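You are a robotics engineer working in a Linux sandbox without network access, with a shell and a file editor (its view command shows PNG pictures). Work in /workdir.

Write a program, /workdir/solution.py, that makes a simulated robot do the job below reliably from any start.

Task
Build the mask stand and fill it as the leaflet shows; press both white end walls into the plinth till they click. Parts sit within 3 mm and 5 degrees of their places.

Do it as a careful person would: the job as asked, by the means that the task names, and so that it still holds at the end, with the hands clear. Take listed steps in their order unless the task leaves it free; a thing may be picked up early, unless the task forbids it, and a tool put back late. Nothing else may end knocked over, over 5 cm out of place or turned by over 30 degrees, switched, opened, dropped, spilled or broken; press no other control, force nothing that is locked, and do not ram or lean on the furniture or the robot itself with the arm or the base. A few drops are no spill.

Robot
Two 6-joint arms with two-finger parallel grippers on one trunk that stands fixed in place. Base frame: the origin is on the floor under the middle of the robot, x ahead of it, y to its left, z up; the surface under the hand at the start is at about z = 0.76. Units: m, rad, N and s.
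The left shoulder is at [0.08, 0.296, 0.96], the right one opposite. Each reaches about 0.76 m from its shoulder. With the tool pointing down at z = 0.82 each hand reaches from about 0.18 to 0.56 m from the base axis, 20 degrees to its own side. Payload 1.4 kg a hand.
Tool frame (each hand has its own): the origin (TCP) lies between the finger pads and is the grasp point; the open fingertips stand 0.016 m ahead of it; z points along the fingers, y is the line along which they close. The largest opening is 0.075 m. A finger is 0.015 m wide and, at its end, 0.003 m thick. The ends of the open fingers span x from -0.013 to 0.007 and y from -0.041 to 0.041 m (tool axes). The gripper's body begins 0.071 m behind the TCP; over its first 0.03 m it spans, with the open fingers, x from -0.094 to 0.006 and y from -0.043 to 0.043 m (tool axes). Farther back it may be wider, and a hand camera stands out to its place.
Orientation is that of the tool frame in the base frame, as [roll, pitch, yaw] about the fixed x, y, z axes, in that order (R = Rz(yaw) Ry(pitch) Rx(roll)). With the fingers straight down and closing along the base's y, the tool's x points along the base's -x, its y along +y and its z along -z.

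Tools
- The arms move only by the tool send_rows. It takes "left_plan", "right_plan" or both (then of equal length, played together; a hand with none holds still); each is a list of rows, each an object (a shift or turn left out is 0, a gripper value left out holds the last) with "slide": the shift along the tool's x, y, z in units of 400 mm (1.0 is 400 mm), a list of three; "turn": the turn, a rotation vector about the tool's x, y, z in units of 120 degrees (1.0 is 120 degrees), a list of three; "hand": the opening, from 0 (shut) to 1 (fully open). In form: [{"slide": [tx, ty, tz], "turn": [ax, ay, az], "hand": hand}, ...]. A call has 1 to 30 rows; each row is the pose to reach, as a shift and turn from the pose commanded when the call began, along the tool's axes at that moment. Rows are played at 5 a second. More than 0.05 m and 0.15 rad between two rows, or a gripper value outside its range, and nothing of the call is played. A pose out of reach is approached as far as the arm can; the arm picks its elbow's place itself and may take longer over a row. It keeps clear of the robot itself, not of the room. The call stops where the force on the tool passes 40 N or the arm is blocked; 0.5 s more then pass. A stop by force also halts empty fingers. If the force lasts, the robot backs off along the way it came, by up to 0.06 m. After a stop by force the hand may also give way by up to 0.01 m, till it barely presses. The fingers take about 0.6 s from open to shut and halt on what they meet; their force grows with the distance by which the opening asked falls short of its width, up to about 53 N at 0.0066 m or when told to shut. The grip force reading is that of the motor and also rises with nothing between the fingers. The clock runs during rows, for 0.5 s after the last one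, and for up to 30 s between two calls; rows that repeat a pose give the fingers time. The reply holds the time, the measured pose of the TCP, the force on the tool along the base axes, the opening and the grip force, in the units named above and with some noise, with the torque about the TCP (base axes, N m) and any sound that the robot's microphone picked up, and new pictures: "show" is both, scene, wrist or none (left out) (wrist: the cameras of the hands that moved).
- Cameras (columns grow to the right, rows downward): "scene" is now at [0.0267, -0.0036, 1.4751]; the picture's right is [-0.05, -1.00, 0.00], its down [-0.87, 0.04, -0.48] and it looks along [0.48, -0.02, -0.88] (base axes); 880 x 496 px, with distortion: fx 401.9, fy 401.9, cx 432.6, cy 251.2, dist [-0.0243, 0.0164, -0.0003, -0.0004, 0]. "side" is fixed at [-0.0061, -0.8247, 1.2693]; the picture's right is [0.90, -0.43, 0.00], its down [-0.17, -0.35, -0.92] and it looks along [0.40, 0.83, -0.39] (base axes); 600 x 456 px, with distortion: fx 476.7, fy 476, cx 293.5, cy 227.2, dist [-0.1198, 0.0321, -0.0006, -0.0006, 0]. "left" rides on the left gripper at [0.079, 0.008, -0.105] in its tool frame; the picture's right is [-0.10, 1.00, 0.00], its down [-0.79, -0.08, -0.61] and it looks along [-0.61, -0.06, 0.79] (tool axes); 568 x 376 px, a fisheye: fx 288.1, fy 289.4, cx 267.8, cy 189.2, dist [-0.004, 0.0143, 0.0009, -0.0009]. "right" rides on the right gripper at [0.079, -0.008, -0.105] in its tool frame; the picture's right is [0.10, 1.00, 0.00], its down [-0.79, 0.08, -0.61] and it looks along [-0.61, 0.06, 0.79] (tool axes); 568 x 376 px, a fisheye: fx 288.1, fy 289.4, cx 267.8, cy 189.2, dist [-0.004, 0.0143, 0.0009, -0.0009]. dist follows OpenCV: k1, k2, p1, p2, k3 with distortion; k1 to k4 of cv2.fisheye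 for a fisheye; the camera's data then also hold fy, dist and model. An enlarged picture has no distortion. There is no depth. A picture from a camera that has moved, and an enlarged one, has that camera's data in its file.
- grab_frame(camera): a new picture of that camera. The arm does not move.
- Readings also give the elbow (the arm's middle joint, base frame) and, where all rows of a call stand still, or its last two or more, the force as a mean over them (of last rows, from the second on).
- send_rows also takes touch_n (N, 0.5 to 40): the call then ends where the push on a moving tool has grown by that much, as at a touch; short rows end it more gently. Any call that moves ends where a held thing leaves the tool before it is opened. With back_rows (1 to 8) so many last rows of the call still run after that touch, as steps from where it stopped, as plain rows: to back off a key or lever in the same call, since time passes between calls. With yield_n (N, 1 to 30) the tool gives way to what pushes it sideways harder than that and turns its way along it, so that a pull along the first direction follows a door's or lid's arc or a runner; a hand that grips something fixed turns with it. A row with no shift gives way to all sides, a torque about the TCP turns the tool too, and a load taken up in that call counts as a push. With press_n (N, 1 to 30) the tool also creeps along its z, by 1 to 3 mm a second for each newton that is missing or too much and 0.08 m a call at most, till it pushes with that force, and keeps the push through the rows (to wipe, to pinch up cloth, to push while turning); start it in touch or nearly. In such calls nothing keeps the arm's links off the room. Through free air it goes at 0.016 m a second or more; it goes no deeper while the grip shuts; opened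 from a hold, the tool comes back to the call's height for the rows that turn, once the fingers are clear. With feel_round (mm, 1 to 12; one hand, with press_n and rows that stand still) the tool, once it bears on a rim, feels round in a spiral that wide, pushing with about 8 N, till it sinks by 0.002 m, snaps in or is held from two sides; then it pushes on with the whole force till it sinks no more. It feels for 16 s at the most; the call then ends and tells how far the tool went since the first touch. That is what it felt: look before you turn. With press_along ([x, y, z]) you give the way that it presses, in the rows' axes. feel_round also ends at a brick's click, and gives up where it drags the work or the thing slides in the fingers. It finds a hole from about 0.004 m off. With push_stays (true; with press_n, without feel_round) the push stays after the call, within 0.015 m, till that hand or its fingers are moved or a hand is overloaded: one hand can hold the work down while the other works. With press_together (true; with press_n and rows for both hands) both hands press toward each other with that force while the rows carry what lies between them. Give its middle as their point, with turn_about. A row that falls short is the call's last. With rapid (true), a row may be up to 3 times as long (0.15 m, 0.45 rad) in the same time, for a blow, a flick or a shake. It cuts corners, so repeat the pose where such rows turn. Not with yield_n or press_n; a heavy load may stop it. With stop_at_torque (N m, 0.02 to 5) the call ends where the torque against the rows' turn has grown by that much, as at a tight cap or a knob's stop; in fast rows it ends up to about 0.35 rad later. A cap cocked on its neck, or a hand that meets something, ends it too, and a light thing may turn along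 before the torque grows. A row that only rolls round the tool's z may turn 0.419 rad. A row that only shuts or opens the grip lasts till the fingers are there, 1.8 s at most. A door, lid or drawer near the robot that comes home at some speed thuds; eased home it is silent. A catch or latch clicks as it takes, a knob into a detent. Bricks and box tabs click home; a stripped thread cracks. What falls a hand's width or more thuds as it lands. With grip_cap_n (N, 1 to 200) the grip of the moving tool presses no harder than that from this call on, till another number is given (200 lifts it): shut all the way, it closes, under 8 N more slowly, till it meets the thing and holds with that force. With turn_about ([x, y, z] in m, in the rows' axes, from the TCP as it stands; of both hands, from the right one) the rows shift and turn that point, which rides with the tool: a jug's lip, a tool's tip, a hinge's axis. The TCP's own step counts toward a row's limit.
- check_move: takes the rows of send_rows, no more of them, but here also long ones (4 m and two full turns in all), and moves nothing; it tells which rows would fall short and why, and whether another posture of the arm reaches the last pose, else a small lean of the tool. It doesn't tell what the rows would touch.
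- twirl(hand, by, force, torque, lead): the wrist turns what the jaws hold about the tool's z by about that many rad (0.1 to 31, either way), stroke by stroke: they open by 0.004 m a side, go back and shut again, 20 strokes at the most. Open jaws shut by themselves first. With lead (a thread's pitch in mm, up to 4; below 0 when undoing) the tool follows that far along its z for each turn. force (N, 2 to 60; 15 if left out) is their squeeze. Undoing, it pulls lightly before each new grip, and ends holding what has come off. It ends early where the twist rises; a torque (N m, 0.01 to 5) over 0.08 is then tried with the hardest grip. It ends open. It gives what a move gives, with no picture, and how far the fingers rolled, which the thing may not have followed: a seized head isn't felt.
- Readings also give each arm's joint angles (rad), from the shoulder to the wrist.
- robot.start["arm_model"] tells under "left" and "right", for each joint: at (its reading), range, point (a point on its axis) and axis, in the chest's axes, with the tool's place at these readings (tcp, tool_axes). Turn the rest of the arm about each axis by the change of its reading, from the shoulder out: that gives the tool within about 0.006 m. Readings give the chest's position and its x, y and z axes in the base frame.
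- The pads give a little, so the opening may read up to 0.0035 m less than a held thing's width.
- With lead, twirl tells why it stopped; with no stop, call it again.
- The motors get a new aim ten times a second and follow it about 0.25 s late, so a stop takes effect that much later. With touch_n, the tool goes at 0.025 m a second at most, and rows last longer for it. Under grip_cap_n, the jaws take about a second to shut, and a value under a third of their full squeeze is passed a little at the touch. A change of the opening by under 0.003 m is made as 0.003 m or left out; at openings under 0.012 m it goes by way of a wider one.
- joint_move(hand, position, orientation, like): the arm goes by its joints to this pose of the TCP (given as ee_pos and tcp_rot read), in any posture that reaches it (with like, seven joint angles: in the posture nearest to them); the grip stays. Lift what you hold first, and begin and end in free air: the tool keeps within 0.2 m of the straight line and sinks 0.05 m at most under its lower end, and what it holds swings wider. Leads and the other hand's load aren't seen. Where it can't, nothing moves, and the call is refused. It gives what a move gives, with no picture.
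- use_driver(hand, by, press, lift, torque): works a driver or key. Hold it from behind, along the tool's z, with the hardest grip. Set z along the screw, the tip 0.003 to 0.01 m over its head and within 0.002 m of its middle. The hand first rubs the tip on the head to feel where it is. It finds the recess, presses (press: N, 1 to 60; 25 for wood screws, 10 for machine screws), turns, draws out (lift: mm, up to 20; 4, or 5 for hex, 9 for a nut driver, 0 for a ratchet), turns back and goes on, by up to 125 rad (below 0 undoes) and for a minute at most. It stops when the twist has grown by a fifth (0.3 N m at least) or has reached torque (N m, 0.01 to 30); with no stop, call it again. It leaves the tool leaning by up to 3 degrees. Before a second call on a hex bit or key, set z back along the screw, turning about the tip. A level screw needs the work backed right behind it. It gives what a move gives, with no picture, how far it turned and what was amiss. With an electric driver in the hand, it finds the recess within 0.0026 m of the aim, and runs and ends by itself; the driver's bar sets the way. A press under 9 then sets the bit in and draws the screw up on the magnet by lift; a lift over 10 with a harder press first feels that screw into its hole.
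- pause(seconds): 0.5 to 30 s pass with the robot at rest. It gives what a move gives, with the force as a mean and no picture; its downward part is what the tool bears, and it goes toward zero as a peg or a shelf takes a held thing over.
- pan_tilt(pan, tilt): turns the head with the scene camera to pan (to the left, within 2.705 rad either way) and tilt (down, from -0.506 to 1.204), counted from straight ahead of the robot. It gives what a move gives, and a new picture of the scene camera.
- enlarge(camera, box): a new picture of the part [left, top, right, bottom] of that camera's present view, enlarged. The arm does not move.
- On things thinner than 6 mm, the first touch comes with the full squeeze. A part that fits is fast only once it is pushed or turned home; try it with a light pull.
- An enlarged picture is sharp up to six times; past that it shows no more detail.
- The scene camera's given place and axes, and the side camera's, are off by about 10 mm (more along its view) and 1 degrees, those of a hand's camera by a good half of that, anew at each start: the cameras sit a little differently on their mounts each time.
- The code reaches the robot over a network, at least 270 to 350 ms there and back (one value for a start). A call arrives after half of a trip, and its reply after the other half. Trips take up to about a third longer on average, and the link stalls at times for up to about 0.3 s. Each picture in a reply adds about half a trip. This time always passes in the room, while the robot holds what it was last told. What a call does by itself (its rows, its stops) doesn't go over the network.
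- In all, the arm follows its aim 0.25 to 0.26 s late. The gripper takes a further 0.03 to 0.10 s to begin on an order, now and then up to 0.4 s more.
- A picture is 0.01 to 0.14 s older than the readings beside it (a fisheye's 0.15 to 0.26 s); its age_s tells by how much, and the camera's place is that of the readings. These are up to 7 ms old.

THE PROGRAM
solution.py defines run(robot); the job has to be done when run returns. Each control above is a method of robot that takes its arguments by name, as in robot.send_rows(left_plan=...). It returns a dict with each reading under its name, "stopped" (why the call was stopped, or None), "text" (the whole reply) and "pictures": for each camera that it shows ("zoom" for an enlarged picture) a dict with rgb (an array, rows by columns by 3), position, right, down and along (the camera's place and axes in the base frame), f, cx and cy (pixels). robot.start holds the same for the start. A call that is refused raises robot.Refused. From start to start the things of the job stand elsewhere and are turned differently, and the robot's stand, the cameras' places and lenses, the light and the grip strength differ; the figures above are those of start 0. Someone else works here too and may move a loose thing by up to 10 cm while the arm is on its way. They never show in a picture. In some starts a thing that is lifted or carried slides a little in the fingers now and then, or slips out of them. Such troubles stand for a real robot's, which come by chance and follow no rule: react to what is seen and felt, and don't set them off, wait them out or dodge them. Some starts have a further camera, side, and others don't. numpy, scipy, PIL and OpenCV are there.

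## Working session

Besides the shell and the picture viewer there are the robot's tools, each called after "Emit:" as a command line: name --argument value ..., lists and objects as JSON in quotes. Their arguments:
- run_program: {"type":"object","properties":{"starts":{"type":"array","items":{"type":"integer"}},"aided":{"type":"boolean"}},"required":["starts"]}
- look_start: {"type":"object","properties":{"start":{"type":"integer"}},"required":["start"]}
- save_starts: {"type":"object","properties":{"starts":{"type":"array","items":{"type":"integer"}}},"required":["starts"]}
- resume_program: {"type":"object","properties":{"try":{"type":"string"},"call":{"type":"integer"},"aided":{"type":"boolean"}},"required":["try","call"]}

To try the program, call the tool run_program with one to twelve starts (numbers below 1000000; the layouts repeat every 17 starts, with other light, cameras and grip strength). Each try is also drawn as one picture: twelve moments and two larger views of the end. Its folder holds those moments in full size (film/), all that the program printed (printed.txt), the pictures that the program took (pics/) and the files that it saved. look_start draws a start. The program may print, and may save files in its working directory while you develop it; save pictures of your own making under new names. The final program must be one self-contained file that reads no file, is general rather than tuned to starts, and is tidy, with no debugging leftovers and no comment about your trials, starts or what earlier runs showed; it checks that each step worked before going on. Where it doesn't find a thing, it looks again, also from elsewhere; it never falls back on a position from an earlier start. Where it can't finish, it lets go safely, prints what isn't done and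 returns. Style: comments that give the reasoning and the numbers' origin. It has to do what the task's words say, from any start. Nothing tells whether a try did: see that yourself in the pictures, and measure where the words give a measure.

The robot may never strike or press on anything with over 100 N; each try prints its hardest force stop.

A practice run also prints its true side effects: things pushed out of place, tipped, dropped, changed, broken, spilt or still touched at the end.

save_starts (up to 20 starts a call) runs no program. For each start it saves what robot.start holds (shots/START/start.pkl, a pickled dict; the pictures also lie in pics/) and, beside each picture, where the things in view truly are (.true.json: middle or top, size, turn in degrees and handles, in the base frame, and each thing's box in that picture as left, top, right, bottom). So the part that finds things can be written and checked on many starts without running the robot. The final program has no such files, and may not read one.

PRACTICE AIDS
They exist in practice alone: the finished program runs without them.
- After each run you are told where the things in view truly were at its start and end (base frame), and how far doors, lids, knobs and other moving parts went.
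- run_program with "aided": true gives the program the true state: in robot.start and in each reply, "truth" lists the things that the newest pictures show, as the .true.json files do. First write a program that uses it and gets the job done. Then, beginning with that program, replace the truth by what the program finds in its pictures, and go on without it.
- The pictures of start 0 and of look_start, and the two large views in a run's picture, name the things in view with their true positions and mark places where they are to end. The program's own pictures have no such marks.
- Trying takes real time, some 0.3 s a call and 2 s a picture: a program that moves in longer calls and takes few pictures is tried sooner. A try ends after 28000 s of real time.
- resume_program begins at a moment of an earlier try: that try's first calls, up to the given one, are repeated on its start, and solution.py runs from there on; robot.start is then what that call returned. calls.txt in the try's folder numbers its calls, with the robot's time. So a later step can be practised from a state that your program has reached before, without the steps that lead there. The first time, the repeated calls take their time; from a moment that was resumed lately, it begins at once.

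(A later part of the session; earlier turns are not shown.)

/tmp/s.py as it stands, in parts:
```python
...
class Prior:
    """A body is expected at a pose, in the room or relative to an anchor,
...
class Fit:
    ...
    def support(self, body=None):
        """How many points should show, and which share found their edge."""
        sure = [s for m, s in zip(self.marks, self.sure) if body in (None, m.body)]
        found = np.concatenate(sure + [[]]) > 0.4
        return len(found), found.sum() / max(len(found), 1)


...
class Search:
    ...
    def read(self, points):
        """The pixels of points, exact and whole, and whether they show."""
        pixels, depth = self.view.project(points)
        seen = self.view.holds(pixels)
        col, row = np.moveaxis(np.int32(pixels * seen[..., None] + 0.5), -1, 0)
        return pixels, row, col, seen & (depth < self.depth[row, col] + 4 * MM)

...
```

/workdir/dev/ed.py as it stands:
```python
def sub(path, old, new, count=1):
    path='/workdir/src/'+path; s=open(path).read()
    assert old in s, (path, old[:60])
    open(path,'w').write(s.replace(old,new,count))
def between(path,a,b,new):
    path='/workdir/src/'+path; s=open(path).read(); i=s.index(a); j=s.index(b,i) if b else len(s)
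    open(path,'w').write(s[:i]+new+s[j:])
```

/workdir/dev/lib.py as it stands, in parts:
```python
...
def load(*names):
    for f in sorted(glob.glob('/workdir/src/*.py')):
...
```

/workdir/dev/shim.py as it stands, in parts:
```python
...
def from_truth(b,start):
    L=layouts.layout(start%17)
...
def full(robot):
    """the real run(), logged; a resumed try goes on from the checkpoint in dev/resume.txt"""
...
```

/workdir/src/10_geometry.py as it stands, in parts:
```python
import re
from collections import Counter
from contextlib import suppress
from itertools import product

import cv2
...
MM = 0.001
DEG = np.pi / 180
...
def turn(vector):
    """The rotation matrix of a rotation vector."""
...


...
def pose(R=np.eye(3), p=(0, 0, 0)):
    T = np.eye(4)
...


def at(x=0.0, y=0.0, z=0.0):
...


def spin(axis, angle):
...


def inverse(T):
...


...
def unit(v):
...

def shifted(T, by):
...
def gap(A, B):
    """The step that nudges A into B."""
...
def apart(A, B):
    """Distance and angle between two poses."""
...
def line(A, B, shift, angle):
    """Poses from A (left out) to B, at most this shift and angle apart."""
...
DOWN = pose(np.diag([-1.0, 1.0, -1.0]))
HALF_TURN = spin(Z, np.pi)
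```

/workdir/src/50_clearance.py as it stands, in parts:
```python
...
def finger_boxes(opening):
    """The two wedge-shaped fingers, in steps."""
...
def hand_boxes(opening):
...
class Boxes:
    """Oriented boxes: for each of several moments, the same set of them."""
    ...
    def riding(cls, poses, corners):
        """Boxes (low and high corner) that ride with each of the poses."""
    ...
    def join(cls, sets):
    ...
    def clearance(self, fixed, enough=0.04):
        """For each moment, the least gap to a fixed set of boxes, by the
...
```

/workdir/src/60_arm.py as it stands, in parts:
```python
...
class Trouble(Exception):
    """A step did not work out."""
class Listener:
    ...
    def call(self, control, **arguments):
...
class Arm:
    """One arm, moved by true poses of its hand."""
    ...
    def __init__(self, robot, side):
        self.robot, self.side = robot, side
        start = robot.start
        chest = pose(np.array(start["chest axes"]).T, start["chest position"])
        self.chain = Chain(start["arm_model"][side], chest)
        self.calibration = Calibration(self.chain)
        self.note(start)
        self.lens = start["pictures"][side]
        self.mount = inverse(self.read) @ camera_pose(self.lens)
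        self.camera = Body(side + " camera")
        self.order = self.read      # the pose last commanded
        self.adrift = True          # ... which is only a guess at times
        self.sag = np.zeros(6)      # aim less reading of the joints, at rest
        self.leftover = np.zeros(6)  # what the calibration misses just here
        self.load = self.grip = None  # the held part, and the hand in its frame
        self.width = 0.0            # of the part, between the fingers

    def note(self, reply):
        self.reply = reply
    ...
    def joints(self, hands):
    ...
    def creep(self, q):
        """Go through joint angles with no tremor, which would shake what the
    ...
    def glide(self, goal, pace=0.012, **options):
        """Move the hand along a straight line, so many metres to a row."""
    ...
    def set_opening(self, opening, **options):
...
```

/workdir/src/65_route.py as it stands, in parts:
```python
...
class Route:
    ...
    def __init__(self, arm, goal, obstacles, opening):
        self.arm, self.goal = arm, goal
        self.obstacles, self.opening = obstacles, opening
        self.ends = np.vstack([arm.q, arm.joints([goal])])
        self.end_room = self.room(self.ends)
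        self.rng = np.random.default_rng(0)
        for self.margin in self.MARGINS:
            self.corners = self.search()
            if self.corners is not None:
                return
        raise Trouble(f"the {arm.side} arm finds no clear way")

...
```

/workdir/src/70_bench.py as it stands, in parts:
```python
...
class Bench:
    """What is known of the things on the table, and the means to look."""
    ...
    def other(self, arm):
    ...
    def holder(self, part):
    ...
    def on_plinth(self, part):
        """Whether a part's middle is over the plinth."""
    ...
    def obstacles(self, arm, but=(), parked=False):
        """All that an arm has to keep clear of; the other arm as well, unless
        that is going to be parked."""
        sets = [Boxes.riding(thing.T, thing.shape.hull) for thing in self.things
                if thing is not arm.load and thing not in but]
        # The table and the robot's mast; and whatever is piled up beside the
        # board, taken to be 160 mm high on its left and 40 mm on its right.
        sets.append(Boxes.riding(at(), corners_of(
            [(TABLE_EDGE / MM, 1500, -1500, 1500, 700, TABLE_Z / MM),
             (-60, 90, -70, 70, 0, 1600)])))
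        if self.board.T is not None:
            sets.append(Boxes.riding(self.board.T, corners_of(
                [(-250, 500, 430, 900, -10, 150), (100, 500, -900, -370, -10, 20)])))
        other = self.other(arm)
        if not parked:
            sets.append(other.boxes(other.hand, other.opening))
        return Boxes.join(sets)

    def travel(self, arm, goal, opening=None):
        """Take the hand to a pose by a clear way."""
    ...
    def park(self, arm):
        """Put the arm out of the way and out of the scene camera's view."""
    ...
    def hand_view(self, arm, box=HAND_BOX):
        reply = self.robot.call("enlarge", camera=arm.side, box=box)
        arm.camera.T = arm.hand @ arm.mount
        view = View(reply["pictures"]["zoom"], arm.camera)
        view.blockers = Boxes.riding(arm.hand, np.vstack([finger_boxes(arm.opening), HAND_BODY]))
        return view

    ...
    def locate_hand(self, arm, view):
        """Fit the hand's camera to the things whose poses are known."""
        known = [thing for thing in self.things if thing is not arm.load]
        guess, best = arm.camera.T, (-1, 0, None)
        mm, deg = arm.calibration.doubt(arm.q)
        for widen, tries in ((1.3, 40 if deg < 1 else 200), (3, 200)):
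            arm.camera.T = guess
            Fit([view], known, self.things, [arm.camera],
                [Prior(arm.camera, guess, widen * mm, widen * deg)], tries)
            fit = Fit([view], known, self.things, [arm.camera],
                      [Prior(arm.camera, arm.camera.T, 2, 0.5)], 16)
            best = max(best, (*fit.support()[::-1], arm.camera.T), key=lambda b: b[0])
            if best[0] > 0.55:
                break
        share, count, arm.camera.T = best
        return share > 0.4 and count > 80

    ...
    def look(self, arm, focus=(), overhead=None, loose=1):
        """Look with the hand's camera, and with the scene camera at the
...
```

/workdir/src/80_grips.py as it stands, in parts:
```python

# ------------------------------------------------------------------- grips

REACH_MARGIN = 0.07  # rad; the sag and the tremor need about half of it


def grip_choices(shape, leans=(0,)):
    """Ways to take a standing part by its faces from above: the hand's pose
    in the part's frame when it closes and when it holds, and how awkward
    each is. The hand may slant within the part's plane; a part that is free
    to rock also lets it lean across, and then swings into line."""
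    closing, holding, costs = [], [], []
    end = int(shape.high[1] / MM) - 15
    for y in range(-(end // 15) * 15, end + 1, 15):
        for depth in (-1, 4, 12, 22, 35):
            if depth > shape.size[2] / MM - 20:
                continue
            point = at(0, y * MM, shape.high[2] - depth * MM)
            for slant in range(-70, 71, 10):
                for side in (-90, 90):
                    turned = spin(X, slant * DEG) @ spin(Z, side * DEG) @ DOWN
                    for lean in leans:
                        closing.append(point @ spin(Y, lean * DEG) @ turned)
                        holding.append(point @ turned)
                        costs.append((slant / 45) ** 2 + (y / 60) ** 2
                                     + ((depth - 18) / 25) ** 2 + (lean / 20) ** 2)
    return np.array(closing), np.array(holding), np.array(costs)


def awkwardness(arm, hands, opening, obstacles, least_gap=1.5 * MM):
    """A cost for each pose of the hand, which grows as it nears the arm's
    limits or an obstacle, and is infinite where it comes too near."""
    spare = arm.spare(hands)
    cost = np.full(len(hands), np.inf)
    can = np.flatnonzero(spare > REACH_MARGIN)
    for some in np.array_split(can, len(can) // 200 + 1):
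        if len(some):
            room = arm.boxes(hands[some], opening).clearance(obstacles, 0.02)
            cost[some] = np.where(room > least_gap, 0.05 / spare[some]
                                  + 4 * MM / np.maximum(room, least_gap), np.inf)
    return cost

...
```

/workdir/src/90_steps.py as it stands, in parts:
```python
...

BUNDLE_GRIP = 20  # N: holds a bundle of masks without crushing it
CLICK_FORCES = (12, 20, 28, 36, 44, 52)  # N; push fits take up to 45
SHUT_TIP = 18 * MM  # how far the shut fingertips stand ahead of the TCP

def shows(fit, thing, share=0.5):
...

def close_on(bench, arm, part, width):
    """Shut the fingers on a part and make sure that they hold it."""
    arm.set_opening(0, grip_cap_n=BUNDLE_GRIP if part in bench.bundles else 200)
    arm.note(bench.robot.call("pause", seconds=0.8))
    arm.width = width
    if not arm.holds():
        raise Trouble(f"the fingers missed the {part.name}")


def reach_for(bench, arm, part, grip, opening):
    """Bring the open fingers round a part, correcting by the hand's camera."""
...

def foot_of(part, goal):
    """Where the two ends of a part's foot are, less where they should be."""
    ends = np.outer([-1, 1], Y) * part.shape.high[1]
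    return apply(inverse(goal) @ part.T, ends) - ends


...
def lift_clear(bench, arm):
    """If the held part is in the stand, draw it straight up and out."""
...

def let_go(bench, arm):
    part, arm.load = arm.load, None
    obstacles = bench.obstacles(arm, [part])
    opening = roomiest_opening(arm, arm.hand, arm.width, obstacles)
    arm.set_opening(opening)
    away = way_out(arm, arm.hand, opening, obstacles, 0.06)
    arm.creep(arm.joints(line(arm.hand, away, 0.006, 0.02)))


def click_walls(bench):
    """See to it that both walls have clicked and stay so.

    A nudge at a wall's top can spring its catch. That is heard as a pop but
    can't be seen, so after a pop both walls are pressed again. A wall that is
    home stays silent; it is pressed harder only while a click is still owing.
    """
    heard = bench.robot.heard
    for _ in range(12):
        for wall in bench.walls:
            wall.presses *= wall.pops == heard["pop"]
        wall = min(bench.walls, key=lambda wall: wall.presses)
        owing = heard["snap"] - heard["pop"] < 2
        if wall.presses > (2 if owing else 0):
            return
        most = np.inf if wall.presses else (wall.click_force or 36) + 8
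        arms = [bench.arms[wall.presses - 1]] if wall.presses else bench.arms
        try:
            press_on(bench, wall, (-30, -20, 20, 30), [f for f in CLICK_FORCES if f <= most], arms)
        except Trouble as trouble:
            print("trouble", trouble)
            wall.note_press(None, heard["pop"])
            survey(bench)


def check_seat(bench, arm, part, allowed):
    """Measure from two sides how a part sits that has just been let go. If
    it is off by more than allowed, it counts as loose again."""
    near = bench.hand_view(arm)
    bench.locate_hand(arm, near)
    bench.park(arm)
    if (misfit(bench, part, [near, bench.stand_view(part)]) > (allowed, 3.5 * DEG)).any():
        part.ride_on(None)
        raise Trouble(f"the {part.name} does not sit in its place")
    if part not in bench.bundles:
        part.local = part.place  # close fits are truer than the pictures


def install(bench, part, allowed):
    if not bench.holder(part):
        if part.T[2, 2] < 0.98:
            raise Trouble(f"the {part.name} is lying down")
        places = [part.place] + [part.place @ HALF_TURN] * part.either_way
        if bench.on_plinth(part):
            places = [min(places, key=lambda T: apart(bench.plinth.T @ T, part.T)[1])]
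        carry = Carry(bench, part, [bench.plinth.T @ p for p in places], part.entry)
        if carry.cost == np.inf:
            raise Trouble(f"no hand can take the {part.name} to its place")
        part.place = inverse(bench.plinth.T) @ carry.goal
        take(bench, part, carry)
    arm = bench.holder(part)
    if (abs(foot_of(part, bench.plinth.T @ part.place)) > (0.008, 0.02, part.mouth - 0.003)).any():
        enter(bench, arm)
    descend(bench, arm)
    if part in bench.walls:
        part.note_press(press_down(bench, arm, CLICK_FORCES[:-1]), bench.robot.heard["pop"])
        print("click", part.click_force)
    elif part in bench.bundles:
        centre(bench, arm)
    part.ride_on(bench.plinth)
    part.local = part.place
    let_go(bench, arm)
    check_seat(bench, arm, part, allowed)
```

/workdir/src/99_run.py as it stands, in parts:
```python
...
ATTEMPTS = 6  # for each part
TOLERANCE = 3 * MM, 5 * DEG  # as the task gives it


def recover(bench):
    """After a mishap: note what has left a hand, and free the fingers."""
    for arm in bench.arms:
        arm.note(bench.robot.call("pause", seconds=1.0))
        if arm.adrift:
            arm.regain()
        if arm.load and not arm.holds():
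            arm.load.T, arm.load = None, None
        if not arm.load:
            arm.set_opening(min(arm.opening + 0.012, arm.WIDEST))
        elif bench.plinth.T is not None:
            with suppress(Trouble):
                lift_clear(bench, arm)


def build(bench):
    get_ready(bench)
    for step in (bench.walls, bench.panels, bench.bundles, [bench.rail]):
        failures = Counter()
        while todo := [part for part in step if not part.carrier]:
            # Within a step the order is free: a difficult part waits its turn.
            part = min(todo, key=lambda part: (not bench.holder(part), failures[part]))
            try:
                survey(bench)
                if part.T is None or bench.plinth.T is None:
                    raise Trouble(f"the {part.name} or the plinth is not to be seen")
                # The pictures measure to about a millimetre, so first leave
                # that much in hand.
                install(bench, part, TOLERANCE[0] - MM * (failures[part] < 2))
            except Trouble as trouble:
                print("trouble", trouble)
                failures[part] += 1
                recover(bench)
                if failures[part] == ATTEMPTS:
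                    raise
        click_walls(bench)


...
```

```bash
cd /workdir/dev && python3 - <<'EOF'
from ed import *
open('/workdir/src/80_grips.py','w').write('''

# ------------------------------------------------------------------- grips

REACH_MARGIN = 0.09  # rad; the sag and the tremor need about half of it
# A finger seen from the side, in millimetres along the tool's x and z.
FINGER_SIDE = np.vstack([np.linspace(a, b, 20) for a, b in pairwise(
    [(7, 0, -12), (7, 0, 16), (-4, 0, 16), (-13, 0, 7), (-20, 0, -12)])]) * MM

# Ways to hold a part: the hand's poses in the part's frame and what each of
# them costs, the part's width between the fingers, and the most play that
# these can have on either side.
Grips = namedtuple("Grips", "holds costs width play")


def face_grips(shape, depths, pitch, slants):
    """Grips on a part's two faces from its top edge, so many millimetres deep
    and apart. The hand may slant within the part's plane."""
    holds, costs = [], []
    end = (int(shape.high[1] / MM) - 15) // pitch * pitch
    for y, depth, slant, side in product(range(-end, end + 1, pitch), depths,
                                         slants, (-90, 90)):
        if depth < shape.size[2] / MM - 20:
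            holds.append(at(0, y * MM, shape.high[2] - depth * MM)
                         @ spin(X, slant * DEG) @ spin(Z, side * DEG) @ DOWN)
            costs.append((slant / 45) ** 2 + (y / 60) ** 2 + ((depth - 18) / 25) ** 2)
    holds, costs = np.array(holds), np.array(costs)
    hand = Boxes.riding(holds, np.vstack([HAND_BODY, HAND_CAMERA]))
    clear = hand.clearance(Boxes.riding(at(), shape.bounds), 0.01) > 5 * MM
    return Grips(holds[clear], costs[clear], shape.size[0], 0.012)


def flat_grips(part):
    """Pinches on the edges of a part that lies flat, with the fingertips 1 mm
    above its underside: across its height, or with one finger in a notch."""
    shape, thick = part.shape, part.shape.size[0]
    down = -np.sign(part.T[2, 0]) * X
    # Each pinch: its spots (y, z in mm), its axis, width and play, and the way
    # along z to the floor of its notch, which the finger stops 2 mm short of.
    pinches = [([(y, shape.middle[2] / MM) for y in range(-75, 76, 15)],
                Z, shape.size[2], 0.008, 0)]
    if shape is RAIL:
        pinches.append(([(-111.8, 9), (111.8, 9)], Y, 12.4 * MM, 5 * MM, 1))
    if shape is WALL:
        pinches.append(([(-31.3, 122), (31.3, 122)], Y, 49.4 * MM, 4 * MM, -1))
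    for spots, axis, width, play, inward in pinches:
        holds, costs = [], []
        for (y, z), side, slant in product(spots, (-1, 1), range(-60, 61, 10)):
            R = np.c_[np.cross(side * axis, down), side * axis, down] @ turn(Y * slant * DEG)
            finger = FINGER_SIDE @ R.T
            depths = finger @ down
            touching = finger[depths > depths.max() - thick]
            aside = (inward * (touching[:, 2] * inward).max() * Z if inward
                     else touching[:, 1].mean() * Y)
            holds.append(pose(R, np.array([0, y, z]) * MM - aside
                              + down * (thick / 2 - MM - depths.max())))
            # A thin part swings in the fingers unless it is held near its middle.
            costs.append((slant / 45) ** 2 + abs(y) * MM / (5 * thick))
        if width < Arm.WIDEST:
            yield Grips(np.array(holds), np.array(costs), width,
                        min(play, (Arm.WIDEST - width) / 2))


def awkwardness(arm, hands, opening, obstacles, least_gap=1.5 * MM, margin=REACH_MARGIN):
    """A cost for each pose of the hand, which grows as it nears the arm's
    limits or an obstacle, and is infinite where it comes too near."""
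    spare = arm.spare(hands)
    cost = np.full(len(hands), np.inf)
    can = np.flatnonzero(spare > margin)
    for some in np.array_split(can, len(can) // 200 + 1):
        if len(some):
            room = arm.boxes(hands[some], opening).clearance(obstacles, 0.02) / MM
            tight = np.where(room > 1, 4 / np.maximum(room, 1), 5 - room)
            cost[some] = np.where(room * MM > least_gap, 0.07 / spare[some] + tight, np.inf)
    return cost


def roomiest_opening(hand, width, obstacles, play=0.012):
    """The opening at which the fingers keep farthest both from the part
    between them and from all round it. (Under 12 mm they open wider first.)"""
    plays = np.minimum(np.array([4, 6, 8, 10, 12]) * MM, play)
    openings = np.clip(width + 2 * plays, 0.014, Arm.WIDEST)
    rooms = [Boxes.riding(hand, finger_boxes(opening)).clearance(obstacles)[0]
             for opening in openings]
    return openings[np.argmax(np.minimum(plays, rooms))]


def way_out(arm, hand, opening, obstacles, far):
    """A pose from which the fingers can come in straight, and to which they
    can leave: back along the tool, straight up, or something in between."""
    ends = [shifted(hand, far * unit(up * Z - (1 - up) * hand[:3, 2]))
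            for up in (0, 0.35, 0.7, 1)]
    costs = [awkwardness(arm, np.array(line(hand, end, 0.01, 1)), opening,
                         obstacles, -1, 0.01).sum() for end in ends]
    return ends[np.argmin(costs)]


def leaning(holds, degrees):
    """The same grips with the hand leaning across the part's plane."""
    closings = spin(Y, degrees * DEG) @ holds
    closings[..., :3, 3] = holds[..., :3, 3]
    return closings


class Plan:
    """What it costs either hand to take a part, to pass it on and to place
    it. Where one hand takes it well and the other places it well, or where
    it has to be taken by its edges, it goes from hand to hand."""

    HANDOVER = 2.0  # about what a grip at a slant of 60 degrees costs

    def __init__(self, bench, part):
        self.bench, self.part = bench, part
        self.obstacles = {arm: bench.obstacles(arm, [part], parked=True) for arm in bench.arms}
        self.places = [part.place] + [part.place @ HALF_TURN] * part.either_way
        self.fine = face_grips(part.shape, (-1, 4, 12, 22, 35), 15, range(-70, 71, 10))
        self.coarse = face_grips(part.shape, (12, 22), 35, range(-60, 61, 20))

    def summed(self, arm, stops, **limits):
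        """Half the awkwardness of each grip over some stops of the hand."""
        costs = np.zeros(len(stops[0][0]))
        for hands, opening in stops:
            can = np.isfinite(costs)
            if can.any():
                costs[can] += awkwardness(arm, hands[can], opening,
                                          self.obstacles[arm], **limits) / 2
        return costs

    def placing(self, arm, holds, **limits):
        """The cost of each grip for each way round that the part may go."""
        part = self.part
        return np.array([self.summed(arm, [
            (at(z=z) @ self.bench.plinth.T @ place @ holds, part.shape.size[0] + 0.006)
            for z in (0, part.entry / 2, part.entry + 0.02)], **limits)
            for place in self.places])

    def taking(self, arm, grips, lean=0, lift=0.0):
        hands = at(z=lift) @ self.part.T @ leaning(grips.holds, lean)
        # Inside the stand the fingers have little room to open.
        play = min(grips.play, 0.004 if self.bench.on_plinth(self.part) else 0.008)
        return (lean / 15) ** 2 + self.summed(arm, [(hands, grips.width + 2 * play),
                                                    (at(z=0.025) @ hands, grips.width)])

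    @cached_property
    def finishing(self):
        return {arm: self.fine.costs + self.placing(arm, self.fine.holds).min(0)
                for arm in self.bench.arms}

    def passing(self, hold, width, options):
        """The cost of going on by each of the other hand's options (grips and
        their costs), next to a hand that holds the part so."""
        holds, costs = options
        there = Boxes.riding(hold, hand_boxes(width + 0.016))
        room = np.minimum(*(Boxes.riding(holds @ at(z=-back), hand_boxes(
            self.fine.width + 0.024)).clearance(there) for back in (0, 0.05)))
        return self.HANDOVER + costs + np.where(room > 0.015, 0.01 / room.clip(0.015), np.inf)

    @cached_property
    def options(self):
        """For each arm, grips in which it may be handed the part, and the cost
        from there on: first those to hand it back from, then those to place it."""
        last, options = {}, {}
        for arm, costs in self.finishing.items():
            best = np.argsort(costs)[:120]
            last[arm] = self.fine.holds[best], costs[best]
        for arm, (holds, costs) in last.items():
            back = [self.passing(hold, self.coarse.width, last[self.bench.other(arm)]).min()
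                    for hold in self.coarse.holds]
            options[arm] = np.vstack([self.coarse.holds, holds]), np.r_[back, costs]
        return options

    def first_grip(self):
        """The arm that is to take the part, the set of grips, the one to use
        and the lean of the hand as it closes. A bundle is free to rock, and
        swings into line with a leaning hand that has it deep enough."""
        part, bench, found = self.part, self.bench, []
        stands, rocks = part.T[2, 2] > 0.7, part in bench.bundles

        def offer(costs, arm, grips, lean):
            found.append((costs.min(), arm, grips, grips.holds[costs.argmin()], lean))

        shallow = self.fine.holds[:, 2, 3] > part.shape.high[2] - 0.01
        for arm, lean in product(bench.arms * stands, (0, -12, 12)[:3 if rocks else 1]):
            costs = self.finishing[arm] + self.taking(arm, self.fine, lean)
            offer(np.where(shallow * lean, np.inf, costs), arm, self.fine, lean)
        if not stands or min(cost for cost, *_ in found) > self.HANDOVER + 1:
            sets = [self.coarse] if stands else flat_grips(part)
            leans = (0, -12, 12, -24, 24, -36, 36)[:7 if rocks else 1]
            for grips, arm, lean in product(sets, bench.arms, leans):
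                # The floor has to be touched, so clearance is judged a bit above.
                costs = self.taking(arm, grips, lean, 0 if stands else 0.006)
                costs += grips.costs * (0.1 if stands else 0.5)
                for k in np.flatnonzero(np.isfinite(costs)):
                    costs[k] += self.passing(grips.holds[k], grips.width,
                                             self.options[bench.other(arm)]).min()
                offer(costs, arm, grips, lean)
        cost, *choice = min(found, key=lambda offered: offered[0], default=[np.inf])
        print("plan", part.name, "%.1f" % cost)
        if cost == np.inf:
            raise Trouble(f"no hand can take the {part.name} to its place")
        return choice

    def meeting(self, giver):
        """The other hand's grip, and a pose of the part in the free space over
        the board at which both arms have reach to spare and keep apart."""
        bench, part, taker = self.bench, self.part, self.bench.other(giver)
        holds = self.options[taker][0]
        costs = self.passing(giver.grip, giver.width, self.options[taker])
        poses = np.tile(np.eye(4), (30000, 1, 1))
        poses[:, :3, :3] = Rotation.random(len(poses), random_state=bench.rng).as_matrix()
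        poses[:, :3, 3] = bench.rng.uniform((0.3, -0.15, 0.98), (0.5, 0.15, 1.1), (len(poses), 3))
        poses = poses @ at(*-part.shape.middle)
        for k in np.argsort(costs)[:min(12, np.isfinite(costs).sum())]:
            hands = [(arm, poses @ grip @ at(z=-back)) for back in (0, 0.065)
                     for arm, grip in ((giver, giver.grip), (taker, holds[k]))]
            spare = np.min([arm.spare(T) for arm, T in hands], 0)
            # Hands that point down keep the board in their cameras' view.
            ease = np.where(spare > 0.2, 0.3 / spare.clip(0.2), np.inf) + sum(
                T[:, 2, 2] for _, T in hands[:2])
            for n in np.argsort(ease)[:min(60, np.isfinite(ease).sum())]:
                boxes = [arm.boxes(T[n], 0.05) for arm, T in hands]
                boxes.append(Boxes.riding(poses[n], part.shape.bounds))
                if (Boxes.join(boxes).clearance(self.obstacles[giver])[0] > 0.03
                        and boxes[0].clearance(Boxes.join(boxes[1:4:2]))[0] > 0.012):
                    return holds[k], poses[n]
        raise Trouble(f"the hands can't pass the {part.name} on")
''')
sub('10_geometry.py','''from collections import Counter
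from contextlib import suppress
from itertools import product
''','''from collections import Counter, namedtuple
from contextlib import suppress
from functools import cached_property
from itertools import pairwise, product
''')
sub('65_route.py','''        self.end_room = ''','''        if arm.chain.spare(self.ends)[1] < -0.01:
            raise Trouble(f"the {arm.side} arm can't reach that far")
        self.end_room = ''')
f='70_bench.py'
sub(f,'''        view.blockers = Boxes.riding(arm.hand, np.vstack([finger_boxes(arm.opening), HAND_BODY]))
''','''        other = self.other(arm)
        view.blockers = Boxes.join([
            Boxes.riding(arm.hand, np.vstack([finger_boxes(arm.opening), HAND_BODY])),
            other.boxes(other.hand, other.opening)])
''')
between(f,'''        for widen, tries in ((1.3, 40''','''        share, count, arm.camera.T = best''','''        for attempt, widen in enumerate((1.3, 3, 2, 2)):
            arm.camera.T = guess if attempt < 2 else best[2]
            Fit([view], known, self.things, [arm.camera],
                [Prior(arm.camera, arm.camera.T, widen * mm, widen * deg)],
                200 if attempt or deg > 1 else 40)
            fit = Fit([view], known, self.things, [arm.camera],
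                      [Prior(arm.camera, arm.camera.T, 2, 0.5)], 16)
            count, share = fit.support()
            if share > best[0] + 0.03 * attempt:
                best = share, count, arm.camera.T
            # True fits find three quarters of their edges or more.
            if best[0] > 0.72 or count < 80:
                break
''')
f='90_steps.py'
between(f,'def close_on','def foot_of','''def reach_for(bench, arm, part, closing, opening):
    """Bring the open fingers round a part, correcting by the hand's camera."""
    bench.travel(arm, way_out(arm, part.T @ closing, opening, bench.obstacles(arm), 0.065),
                 opening)
    if not shows(bench.look(arm, [part], part.corners), part):
        raise Trouble(f"the {part.name} is not where it was")
    # A part that lies flat is felt for with the fingertips on the floor.
    flat = abs(part.T[2, 0]) > 0.7 and not bench.holder(part)
    above = at(z=(part.shape.size[0] + 0.004) * flat)
    arm.glide(above @ part.T @ closing, 0.008)
    bench.look(arm, [part])
    for allowed in (0.6, 0.8, 1.2) if flat else (1.5,):
        if apart(arm.hand, above @ part.T @ closing)[0] > allowed * MM:
            arm.glide(above @ part.T @ closing)
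    if flat:
        arm.creep(arm.joints(line(arm.hand, at(z=-0.004) @ part.T @ closing, 0.002, 0.01)))
        print("floor", gap(part.T @ closing, arm.hand)[:3] / MM)


def close_on(bench, arm, part, grips, hold, closing):
    """Shut the fingers on a part and make sure that they hold it."""
    gentle = part in bench.bundles or part in bench.panels and grips.width > 0.01
    arm.set_opening(0, grip_cap_n=GENTLE_GRIP if gentle else 200)
    arm.note(bench.robot.call("pause", seconds=0.8))
    arm.width, arm.play_room = grips.width, grips.play
    if not arm.holds():
        raise Trouble(f"the fingers missed the {part.name}")
    off = inverse(part.T @ closing) @ arm.hand
    off[1, 3] = 0  # the jaws centre it
    arm.load, arm.grip = part, hold @ off


def look_at_load(bench, arm):
    if not any(shows(bench.look(arm, overhead=arm.load.corners, loose=loose), arm.load, 0.6)
               for loose in (3, 8)):
        raise Trouble(f"the {arm.load.name} can't be seen in the hand")


def take(bench, part, arm, grips, hold, lean):
    closing = leaning(hold, lean)
    bench.park(bench.other(arm))
    opening = roomiest_opening(at(z=0.012 * (part.T[2, 2] < 0.7)) @ part.T @ closing,
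                               grips.width + 0.03 * abs(lean * DEG),
                               bench.obstacles(arm, [part]), grips.play)
    reach_for(bench, arm, part, closing, opening)
    part.origin = part.T
    close_on(bench, arm, part, grips, hold, closing)
    if not bench.on_plinth(part):
        # 30 mm clears the 16 mm blocks that parts stand between.
        arm.glide(shifted(arm.hand, 0.03 * Z), 0.005, tremor=1.5)
    look_at_load(bench, arm)


def let_go(bench, arm):
    part, arm.load = arm.load, None
    opening = roomiest_opening(arm.hand, arm.width, bench.obstacles(arm, [part]), arm.play_room)
    arm.set_opening(opening)
    away = way_out(arm, arm.hand, opening, bench.obstacles(arm), 0.06)
    arm.creep(arm.joints(line(arm.hand, away, 0.006, 0.02)))


def hand_over(bench, plan, giver):
    part, taker = giver.load, bench.other(giver)
    hold, meeting = plan.meeting(giver)
    print("handover", giver.side, meeting[:3, 3], meeting[:3, 2], hold[:3, 3] / MM)
    bench.park(taker)
    bench.travel(giver, meeting @ giver.grip)
    look_at_load(bench, giver)
    reach_for(bench, taker, part, hold, plan.fine.width + 2 * plan.fine.play)
    close_on(bench, taker, part, plan.fine, hold, hold)
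    let_go(bench, giver)
    bench.park(giver)
    look_at_load(bench, taker)


''')
s=open('/workdir/src/'+f).read(); i=s.rindex('def let_go'); j=s.index('def click_walls'); open('/workdir/src/'+f,'w').write(s[:i]+s[j:])
sub(f,'BUNDLE_GRIP = 20  # N: holds a bundle of masks without crushing it','GENTLE_GRIP = 20  # N: neither crushes a bundle nor bends a panel edge to edge')
between(f,'def install','''    if (abs(foot_of(part''','''def get_hold(bench, part, afresh):
    """Have the part in a hand that can place it; if asked, in a new grip."""
    plan = Plan(bench, part)
    if not bench.holder(part):
        if part.T[2, 2] < 0.7 and part in bench.bundles:
            raise Trouble(f"the {part.name} is lying down")
        if bench.on_plinth(part):
            plan.places = [min(plan.places, key=lambda T: apart(bench.plinth.T @ T, part.T)[1])]
        take(bench, part, *plan.first_grip())
        afresh = False
    for _ in range(3):
        arm = bench.holder(part)
        # The true grip is a little off the planned one, so be more lenient now.
        costs = plan.placing(arm, arm.grip[None], least_gap=-MM, margin=0.03)
        if costs.min() < np.inf and arm.width == plan.fine.width and not afresh:
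            part.place = plan.places[costs.argmin()]
            return arm
        lift_clear(bench, arm)
        hand_over(bench, plan, arm)
        afresh = False
    raise Trouble(f"no hand gets a good grip on the {part.name}")


def install(bench, part, failures):
    arm = get_hold(bench, part, afresh=failures >= 2)
''')
sub(f,'''    check_seat(bench, arm, part, allowed)
''','''    # The pictures measure to about a millimetre, so first leave that in hand.
    check_seat(bench, arm, part, TOLERANCE - MM * (failures < 2))
''')
sub(f,'SHUT_TIP = ','TOLERANCE = 3 * MM  # as the task gives it\nSHUT_TIP = ')
between('99_run.py','TOLERANCE','\n\ndef recover','')
between('99_run.py','''                # The pictures measure''','''            except Trouble''','''                install(bench, part, failures[part])
''')
sub('60_arm.py','''        self.width = 0.0            # of the part, between the fingers
''','''        self.width = 0.0            # of the part, between the fingers
        self.play_room = 0.0        # how far each finger may open from it
''')
EOF
cat > t12.py <<'EOF'
from shim import *
def mk(i):
    class R: 
        start=pickle.load(open(f'/workdir/shots/{i}/start.pkl','rb')); Refused=Exception
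    b=Bench(R()); from_truth(b,i); return b
def desc(G,p):
    z=G[:3,2]
    if abs(G[0,1])<.7: return 'flat%s y%.0f sl%.0f'%('Y' if abs(G[1,1])>.7 else 'Z',G[1,3]/MM,np.degrees(np.arccos(abs(z[0]))))
    return 'y%.0f d%.0f sl%.0f'%(G[1,3]/MM,(p.shape.high[2]-G[2,3])/MM,np.degrees(np.arctan2(z[1],-z[2])))
def one(i):
    b=mk(i); out=[]; t=time.time(); cost=[]; lib.print=lambda *a:cost.append(a[-1])
    for p in b.parts:
        g=b.plinth.T@p.place
        if p.T[2,2]<.9 and p in b.bundles: out.append('lying')
        else:
          try:
            pl=Plan(b,p); arm,grips,hold,lean=pl.first_grip(); s=arm.side[0]+cost[-1]
            for _ in range(2):
                if grips.width==pl.fine.width and pl.placing(arm,hold[None]).min()<np.inf: break
                s+=' '+desc(hold,p)+(' lean%d'%lean if lean else '')
                arm.grip,arm.width=hold,grips.width; hold,M=pl.meeting(arm); arm=b.other(arm); grips=pl.fine; lean=0; s+=' > '+arm.side[0]+' '+desc(hold,p)
            out.append(s)
          except Trouble as e: out.append(str(e)[:14])
        p.T=g
    return '%d '%i+' | '.join(out)+' %.0fs'%(time.time()-t)
if __name__=='__main__':
    from multiprocessing import Pool
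    print('\n'.join(Pool(4).map(one,map(int,sys.argv[1:]),1)))
EOF
nproc; OMP_NUM_THREADS=1 python3 t12.py $(seq 0 16)
```

```text
2multiprocessing.pool.RemoteTraceback: 
"""
Traceback (most recent call last):
  File "/workdir/dev/t12.py", line 17, in one
    pl=Plan(b,p); arm,grips,hold,lean=pl.first_grip(); s=arm.side[0]+cost[-1]
                                      ~~~~~~~~~~~~~^^
  File "/workdir/src/80_grips.py", line 183, in first_grip
    for arm, lean in product(bench.arms * stands, (0, -12, 12)[:3 if rocks else 1]):
                             ~~~~~~~~~~~^~~~~~~~
TypeError: can't multiply sequence by non-int of type 'numpy.bool'
"""

The above exception was the direct cause of the following exception:

Traceback (most recent call last):
  File "/workdir/dev/t12.py", line 28, in <module>
    print('\n'.join(Pool(4).map(one,map(int,sys.argv[1:]),1)))
                    ~~~~~~~~~~~^^^^^^^^^^^^^^^^^^^^^^^^^^^^^
TypeError: can't multiply sequence by non-int of type 'numpy.bool'
```

```bash
cd /workdir; ls; wc -l src/*.py dev/*.py; cat src/80_grips.py
```

```text
dev
pics
runs
shots
solution.py
src
start0
v
   106 src/10_geometry.py
    84 src/20_kinematics.py
   145 src/30_shapes.py
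    51 src/35_parts.py
   243 src/40_vision.py
    75 src/50_clearance.py
   233 src/55_search.py
   209 src/60_arm.py
   122 src/65_route.py
   253 src/70_bench.py
   226 src/80_grips.py
   119 src/85_survey.py
   376 src/90_steps.py
    68 src/99_run.py
    59 dev/base.py
     6 dev/build.py
     7 dev/ed.py
     3 dev/flow.py
    27 dev/layouts.py
    19 dev/lib.py
    10 dev/mont.py
    10 dev/s1.py
    21 dev/s2.py
    25 dev/s3.py
    13 dev/s4.py
    17 dev/s5.py
     9 dev/s6.py
    91 dev/shim.py
    20 dev/t1.py
    11 dev/t10.py
    10 dev/t11.py
    28 dev/t12.py
    21 dev/t13.py
    13 dev/t14.py
    12 dev/t15.py
    24 dev/t16.py
    25 dev/t17.py
    14 dev/t18.py
    24 dev/t19.py
    21 dev/t2.py
    27 dev/t20.py
     7 dev/t21.py
    54 dev/t3.py
    29 dev/t4.py
    25 dev/t5.py
    32 dev/t6.py
    28 dev/t7.py
    27 dev/t8.py
    18 dev/t9.py
  3097 total


# ------------------------------------------------------------------- grips

REACH_MARGIN = 0.09  # rad; the sag and the tremor need about half of it
# A finger seen from the side, in millimetres along the tool's x and z.
FINGER_SIDE = np.vstack([np.linspace(a, b, 20) for a, b in pairwise(
    [(7, 0, -12), (7, 0, 16), (-4, 0, 16), (-13, 0, 7), (-20, 0, -12)])]) * MM

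# Ways to hold a part: the hand's poses in the part's frame and what each of
# them costs, the part's width between the fingers, and the most play that
# these can have on either side.
Grips = namedtuple("Grips", "holds costs width play")


def face_grips(shape, depths, pitch, slants):
    """Grips on a part's two faces from its top edge, so many millimetres deep
    and apart. The hand may slant within the part's plane."""
    holds, costs = [], []
    end = (int(shape.high[1] / MM) - 15) // pitch * pitch
    for y, depth, slant, side in product(range(-end, end + 1, pitch), depths,
                                         slants, (-90, 90)):
        if depth < shape.size[2] / MM - 20:
            holds.append(at(0, y * MM, shape.high[2] - depth * MM)
                         @ spin(X, slant * DEG) @ spin(Z, side * DEG) @ DOWN)
            costs.append((slant / 45) ** 2 + (y / 60) ** 2 + ((depth - 18) / 25) ** 2)
    holds, costs = np.array(holds), np.array(costs)
    hand = Boxes.riding(holds, np.vstack([HAND_BODY, HAND_CAMERA]))
    clear = hand.clearance(Boxes.riding(at(), shape.bounds), 0.01) > 5 * MM
    return Grips(holds[clear], costs[clear], shape.size[0], 0.012)


def flat_grips(part):
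    """Pinches on the edges of a part that lies flat, with the fingertips 1 mm
    above its underside: across its height, or with one finger in a notch."""
    shape, thick = part.shape, part.shape.size[0]
    down = -np.sign(part.T[2, 0]) * X
    # Each pinch: its spots (y, z in mm), its axis, width and play, and the way
    # along z to the floor of its notch, which the finger stops 2 mm short of.
    pinches = [([(y, shape.middle[2] / MM) for y in range(-75, 76, 15)],
                Z, shape.size[2], 0.008, 0)]
    if shape is RAIL:
        pinches.append(([(-111.8, 9), (111.8, 9)], Y, 12.4 * MM, 5 * MM, 1))
    if shape is WALL:
        pinches.append(([(-31.3, 122), (31.3, 122)], Y, 49.4 * MM, 4 * MM, -1))
    for spots, axis, width, play, inward in pinches:
        holds, costs = [], []
        for (y, z), side, slant in product(spots, (-1, 1), range(-60, 61, 10)):
            R = np.c_[np.cross(side * axis, down), side * axis, down] @ turn(Y * slant * DEG)
            finger = FINGER_SIDE @ R.T
            depths = finger @ down
            touching = finger[depths > depths.max() - thick]
            aside = (inward * (touching[:, 2] * inward).max() * Z if inward
                     else touching[:, 1].mean() * Y)
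            holds.append(pose(R, np.array([0, y, z]) * MM - aside
                              + down * (thick / 2 - MM - depths.max())))
            # A thin part swings in the fingers unless it is held near its middle.
            costs.append((slant / 45) ** 2 + abs(y) * MM / (5 * thick))
        if width < Arm.WIDEST:
            yield Grips(np.array(holds), np.array(costs), width,
                        min(play, (Arm.WIDEST - width) / 2))


def awkwardness(arm, hands, opening, obstacles, least_gap=1.5 * MM, margin=REACH_MARGIN):
    """A cost for each pose of the hand, which grows as it nears the arm's
    limits or an obstacle, and is infinite where it comes too near."""
    spare = arm.spare(hands)
    cost = np.full(len(hands), np.inf)
    can = np.flatnonzero(spare > margin)
    for some in np.array_split(can, len(can) // 200 + 1):
        if len(some):
            room = arm.boxes(hands[some], opening).clearance(obstacles, 0.02) / MM
            tight = np.where(room > 1, 4 / np.maximum(room, 1), 5 - room)
            cost[some] = np.where(room * MM > least_gap, 0.07 / spare[some] + tight, np.inf)
    return cost


def roomiest_opening(hand, width, obstacles, play=0.012):
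    """The opening at which the fingers keep farthest both from the part
    between them and from all round it. (Under 12 mm they open wider first.)"""
    plays = np.minimum(np.array([4, 6, 8, 10, 12]) * MM, play)
    openings = np.clip(width + 2 * plays, 0.014, Arm.WIDEST)
    rooms = [Boxes.riding(hand, finger_boxes(opening)).clearance(obstacles)[0]
             for opening in openings]
    return openings[np.argmax(np.minimum(plays, rooms))]


def way_out(arm, hand, opening, obstacles, far):
    """A pose from which the fingers can come in straight, and to which they
    can leave: back along the tool, straight up, or something in between."""
    ends = [shifted(hand, far * unit(up * Z - (1 - up) * hand[:3, 2]))
            for up in (0, 0.35, 0.7, 1)]
    costs = [awkwardness(arm, np.array(line(hand, end, 0.01, 1)), opening,
                         obstacles, -1, 0.01).sum() for end in ends]
    return ends[np.argmin(costs)]


def leaning(holds, degrees):
    """The same grips with the hand leaning across the part's plane."""
    closings = spin(Y, degrees * DEG) @ holds
    closings[..., :3, 3] = holds[..., :3, 3]
    return closings


class Plan:
    """What it costs either hand to take a part, to pass it on and to place
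    it. Where one hand takes it well and the other places it well, or where
    it has to be taken by its edges, it goes from hand to hand."""

    HANDOVER = 2.0  # about what a grip at a slant of 60 degrees costs

    def __init__(self, bench, part):
        self.bench, self.part = bench, part
        self.obstacles = {arm: bench.obstacles(arm, [part], parked=True) for arm in bench.arms}
        self.places = [part.place] + [part.place @ HALF_TURN] * part.either_way
        self.fine = face_grips(part.shape, (-1, 4, 12, 22, 35), 15, range(-70, 71, 10))
        self.coarse = face_grips(part.shape, (12, 22), 35, range(-60, 61, 20))

    def summed(self, arm, stops, **limits):
        """Half the awkwardness of each grip over some stops of the hand."""
        costs = np.zeros(len(stops[0][0]))
        for hands, opening in stops:
            can = np.isfinite(costs)
            if can.any():
                costs[can] += awkwardness(arm, hands[can], opening,
                                          self.obstacles[arm], **limits) / 2
        return costs

    def placing(self, arm, holds, **limits):
        """The cost of each grip for each way round that the part may go."""
        part = self.part
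        return np.array([self.summed(arm, [
            (at(z=z) @ self.bench.plinth.T @ place @ holds, part.shape.size[0] + 0.006)
            for z in (0, part.entry / 2, part.entry + 0.02)], **limits)
            for place in self.places])

    def taking(self, arm, grips, lean=0, lift=0.0):
        hands = at(z=lift) @ self.part.T @ leaning(grips.holds, lean)
        # Inside the stand the fingers have little room to open.
        play = min(grips.play, 0.004 if self.bench.on_plinth(self.part) else 0.008)
        return (lean / 15) ** 2 + self.summed(arm, [(hands, grips.width + 2 * play),
                                                    (at(z=0.025) @ hands, grips.width)])

    @cached_property
    def finishing(self):
        return {arm: self.fine.costs + self.placing(arm, self.fine.holds).min(0)
                for arm in self.bench.arms}

    def passing(self, hold, width, options):
        """The cost of going on by each of the other hand's options (grips and
        their costs), next to a hand that holds the part so."""
        holds, costs = options
        there = Boxes.riding(hold, hand_boxes(width + 0.016))
        room = np.minimum(*(Boxes.riding(holds @ at(z=-back), hand_boxes(
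            self.fine.width + 0.024)).clearance(there) for back in (0, 0.05)))
        return self.HANDOVER + costs + np.where(room > 0.015, 0.01 / room.clip(0.015), np.inf)

    @cached_property
    def options(self):
        """For each arm, grips in which it may be handed the part, and the cost
        from there on: first those to hand it back from, then those to place it."""
        last, options = {}, {}
        for arm, costs in self.finishing.items():
            best = np.argsort(costs)[:120]
            last[arm] = self.fine.holds[best], costs[best]
        for arm, (holds, costs) in last.items():
            back = [self.passing(hold, self.coarse.width, last[self.bench.other(arm)]).min()
                    for hold in self.coarse.holds]
            options[arm] = np.vstack([self.coarse.holds, holds]), np.r_[back, costs]
        return options

    def first_grip(self):
        """The arm that is to take the part, the set of grips, the one to use
        and the lean of the hand as it closes. A bundle is free to rock, and
        swings into line with a leaning hand that has it deep enough."""
        part, bench, found = self.part, self.bench, []
        stands, rocks = part.T[2, 2] > 0.7, part in bench.bundles

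        def offer(costs, arm, grips, lean):
            found.append((costs.min(), arm, grips, grips.holds[costs.argmin()], lean))

        shallow = self.fine.holds[:, 2, 3] > part.shape.high[2] - 0.01
        for arm, lean in product(bench.arms * stands, (0, -12, 12)[:3 if rocks else 1]):
            costs = self.finishing[arm] + self.taking(arm, self.fine, lean)
            offer(np.where(shallow * lean, np.inf, costs), arm, self.fine, lean)
        if not stands or min(cost for cost, *_ in found) > self.HANDOVER + 1:
            sets = [self.coarse] if stands else flat_grips(part)
            leans = (0, -12, 12, -24, 24, -36, 36)[:7 if rocks else 1]
            for grips, arm, lean in product(sets, bench.arms, leans):
                # The floor has to be touched, so clearance is judged a bit above.
                costs = self.taking(arm, grips, lean, 0 if stands else 0.006)
                costs += grips.costs * (0.1 if stands else 0.5)
                for k in np.flatnonzero(np.isfinite(costs)):
                    costs[k] += self.passing(grips.holds[k], grips.width,
                                             self.options[bench.other(arm)]).min()
                offer(costs, arm, grips, lean)
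        cost, *choice = min(found, key=lambda offered: offered[0], default=[np.inf])
        print("plan", part.name, "%.1f" % cost)
        if cost == np.inf:
            raise Trouble(f"no hand can take the {part.name} to its place")
        return choice

    def meeting(self, giver):
        """The other hand's grip, and a pose of the part in the free space over
        the board at which both arms have reach to spare and keep apart."""
        bench, part, taker = self.bench, self.part, self.bench.other(giver)
        holds = self.options[taker][0]
        costs = self.passing(giver.grip, giver.width, self.options[taker])
        poses = np.tile(np.eye(4), (30000, 1, 1))
        poses[:, :3, :3] = Rotation.random(len(poses), random_state=bench.rng).as_matrix()
        poses[:, :3, 3] = bench.rng.uniform((0.3, -0.15, 0.98), (0.5, 0.15, 1.1), (len(poses), 3))
        poses = poses @ at(*-part.shape.middle)
        for k in np.argsort(costs)[:min(12, np.isfinite(costs).sum())]:
            hands = [(arm, poses @ grip @ at(z=-back)) for back in (0, 0.065)
                     for arm, grip in ((giver, giver.grip), (taker, holds[k]))]
            spare = np.min([arm.spare(T) for arm, T in hands], 0)
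            # Hands that point down keep the board in their cameras' view.
            ease = np.where(spare > 0.2, 0.3 / spare.clip(0.2), np.inf) + sum(
                T[:, 2, 2] for _, T in hands[:2])
            for n in np.argsort(ease)[:min(60, np.isfinite(ease).sum())]:
                boxes = [arm.boxes(T[n], 0.05) for arm, T in hands]
                boxes.append(Boxes.riding(poses[n], part.shape.bounds))
                if (Boxes.join(boxes).clearance(self.obstacles[giver])[0] > 0.03
                        and boxes[0].clearance(Boxes.join(boxes[1:4:2]))[0] > 0.012):
                    return holds[k], poses[n]
        raise Trouble(f"the hands can't pass the {part.name} on")
```

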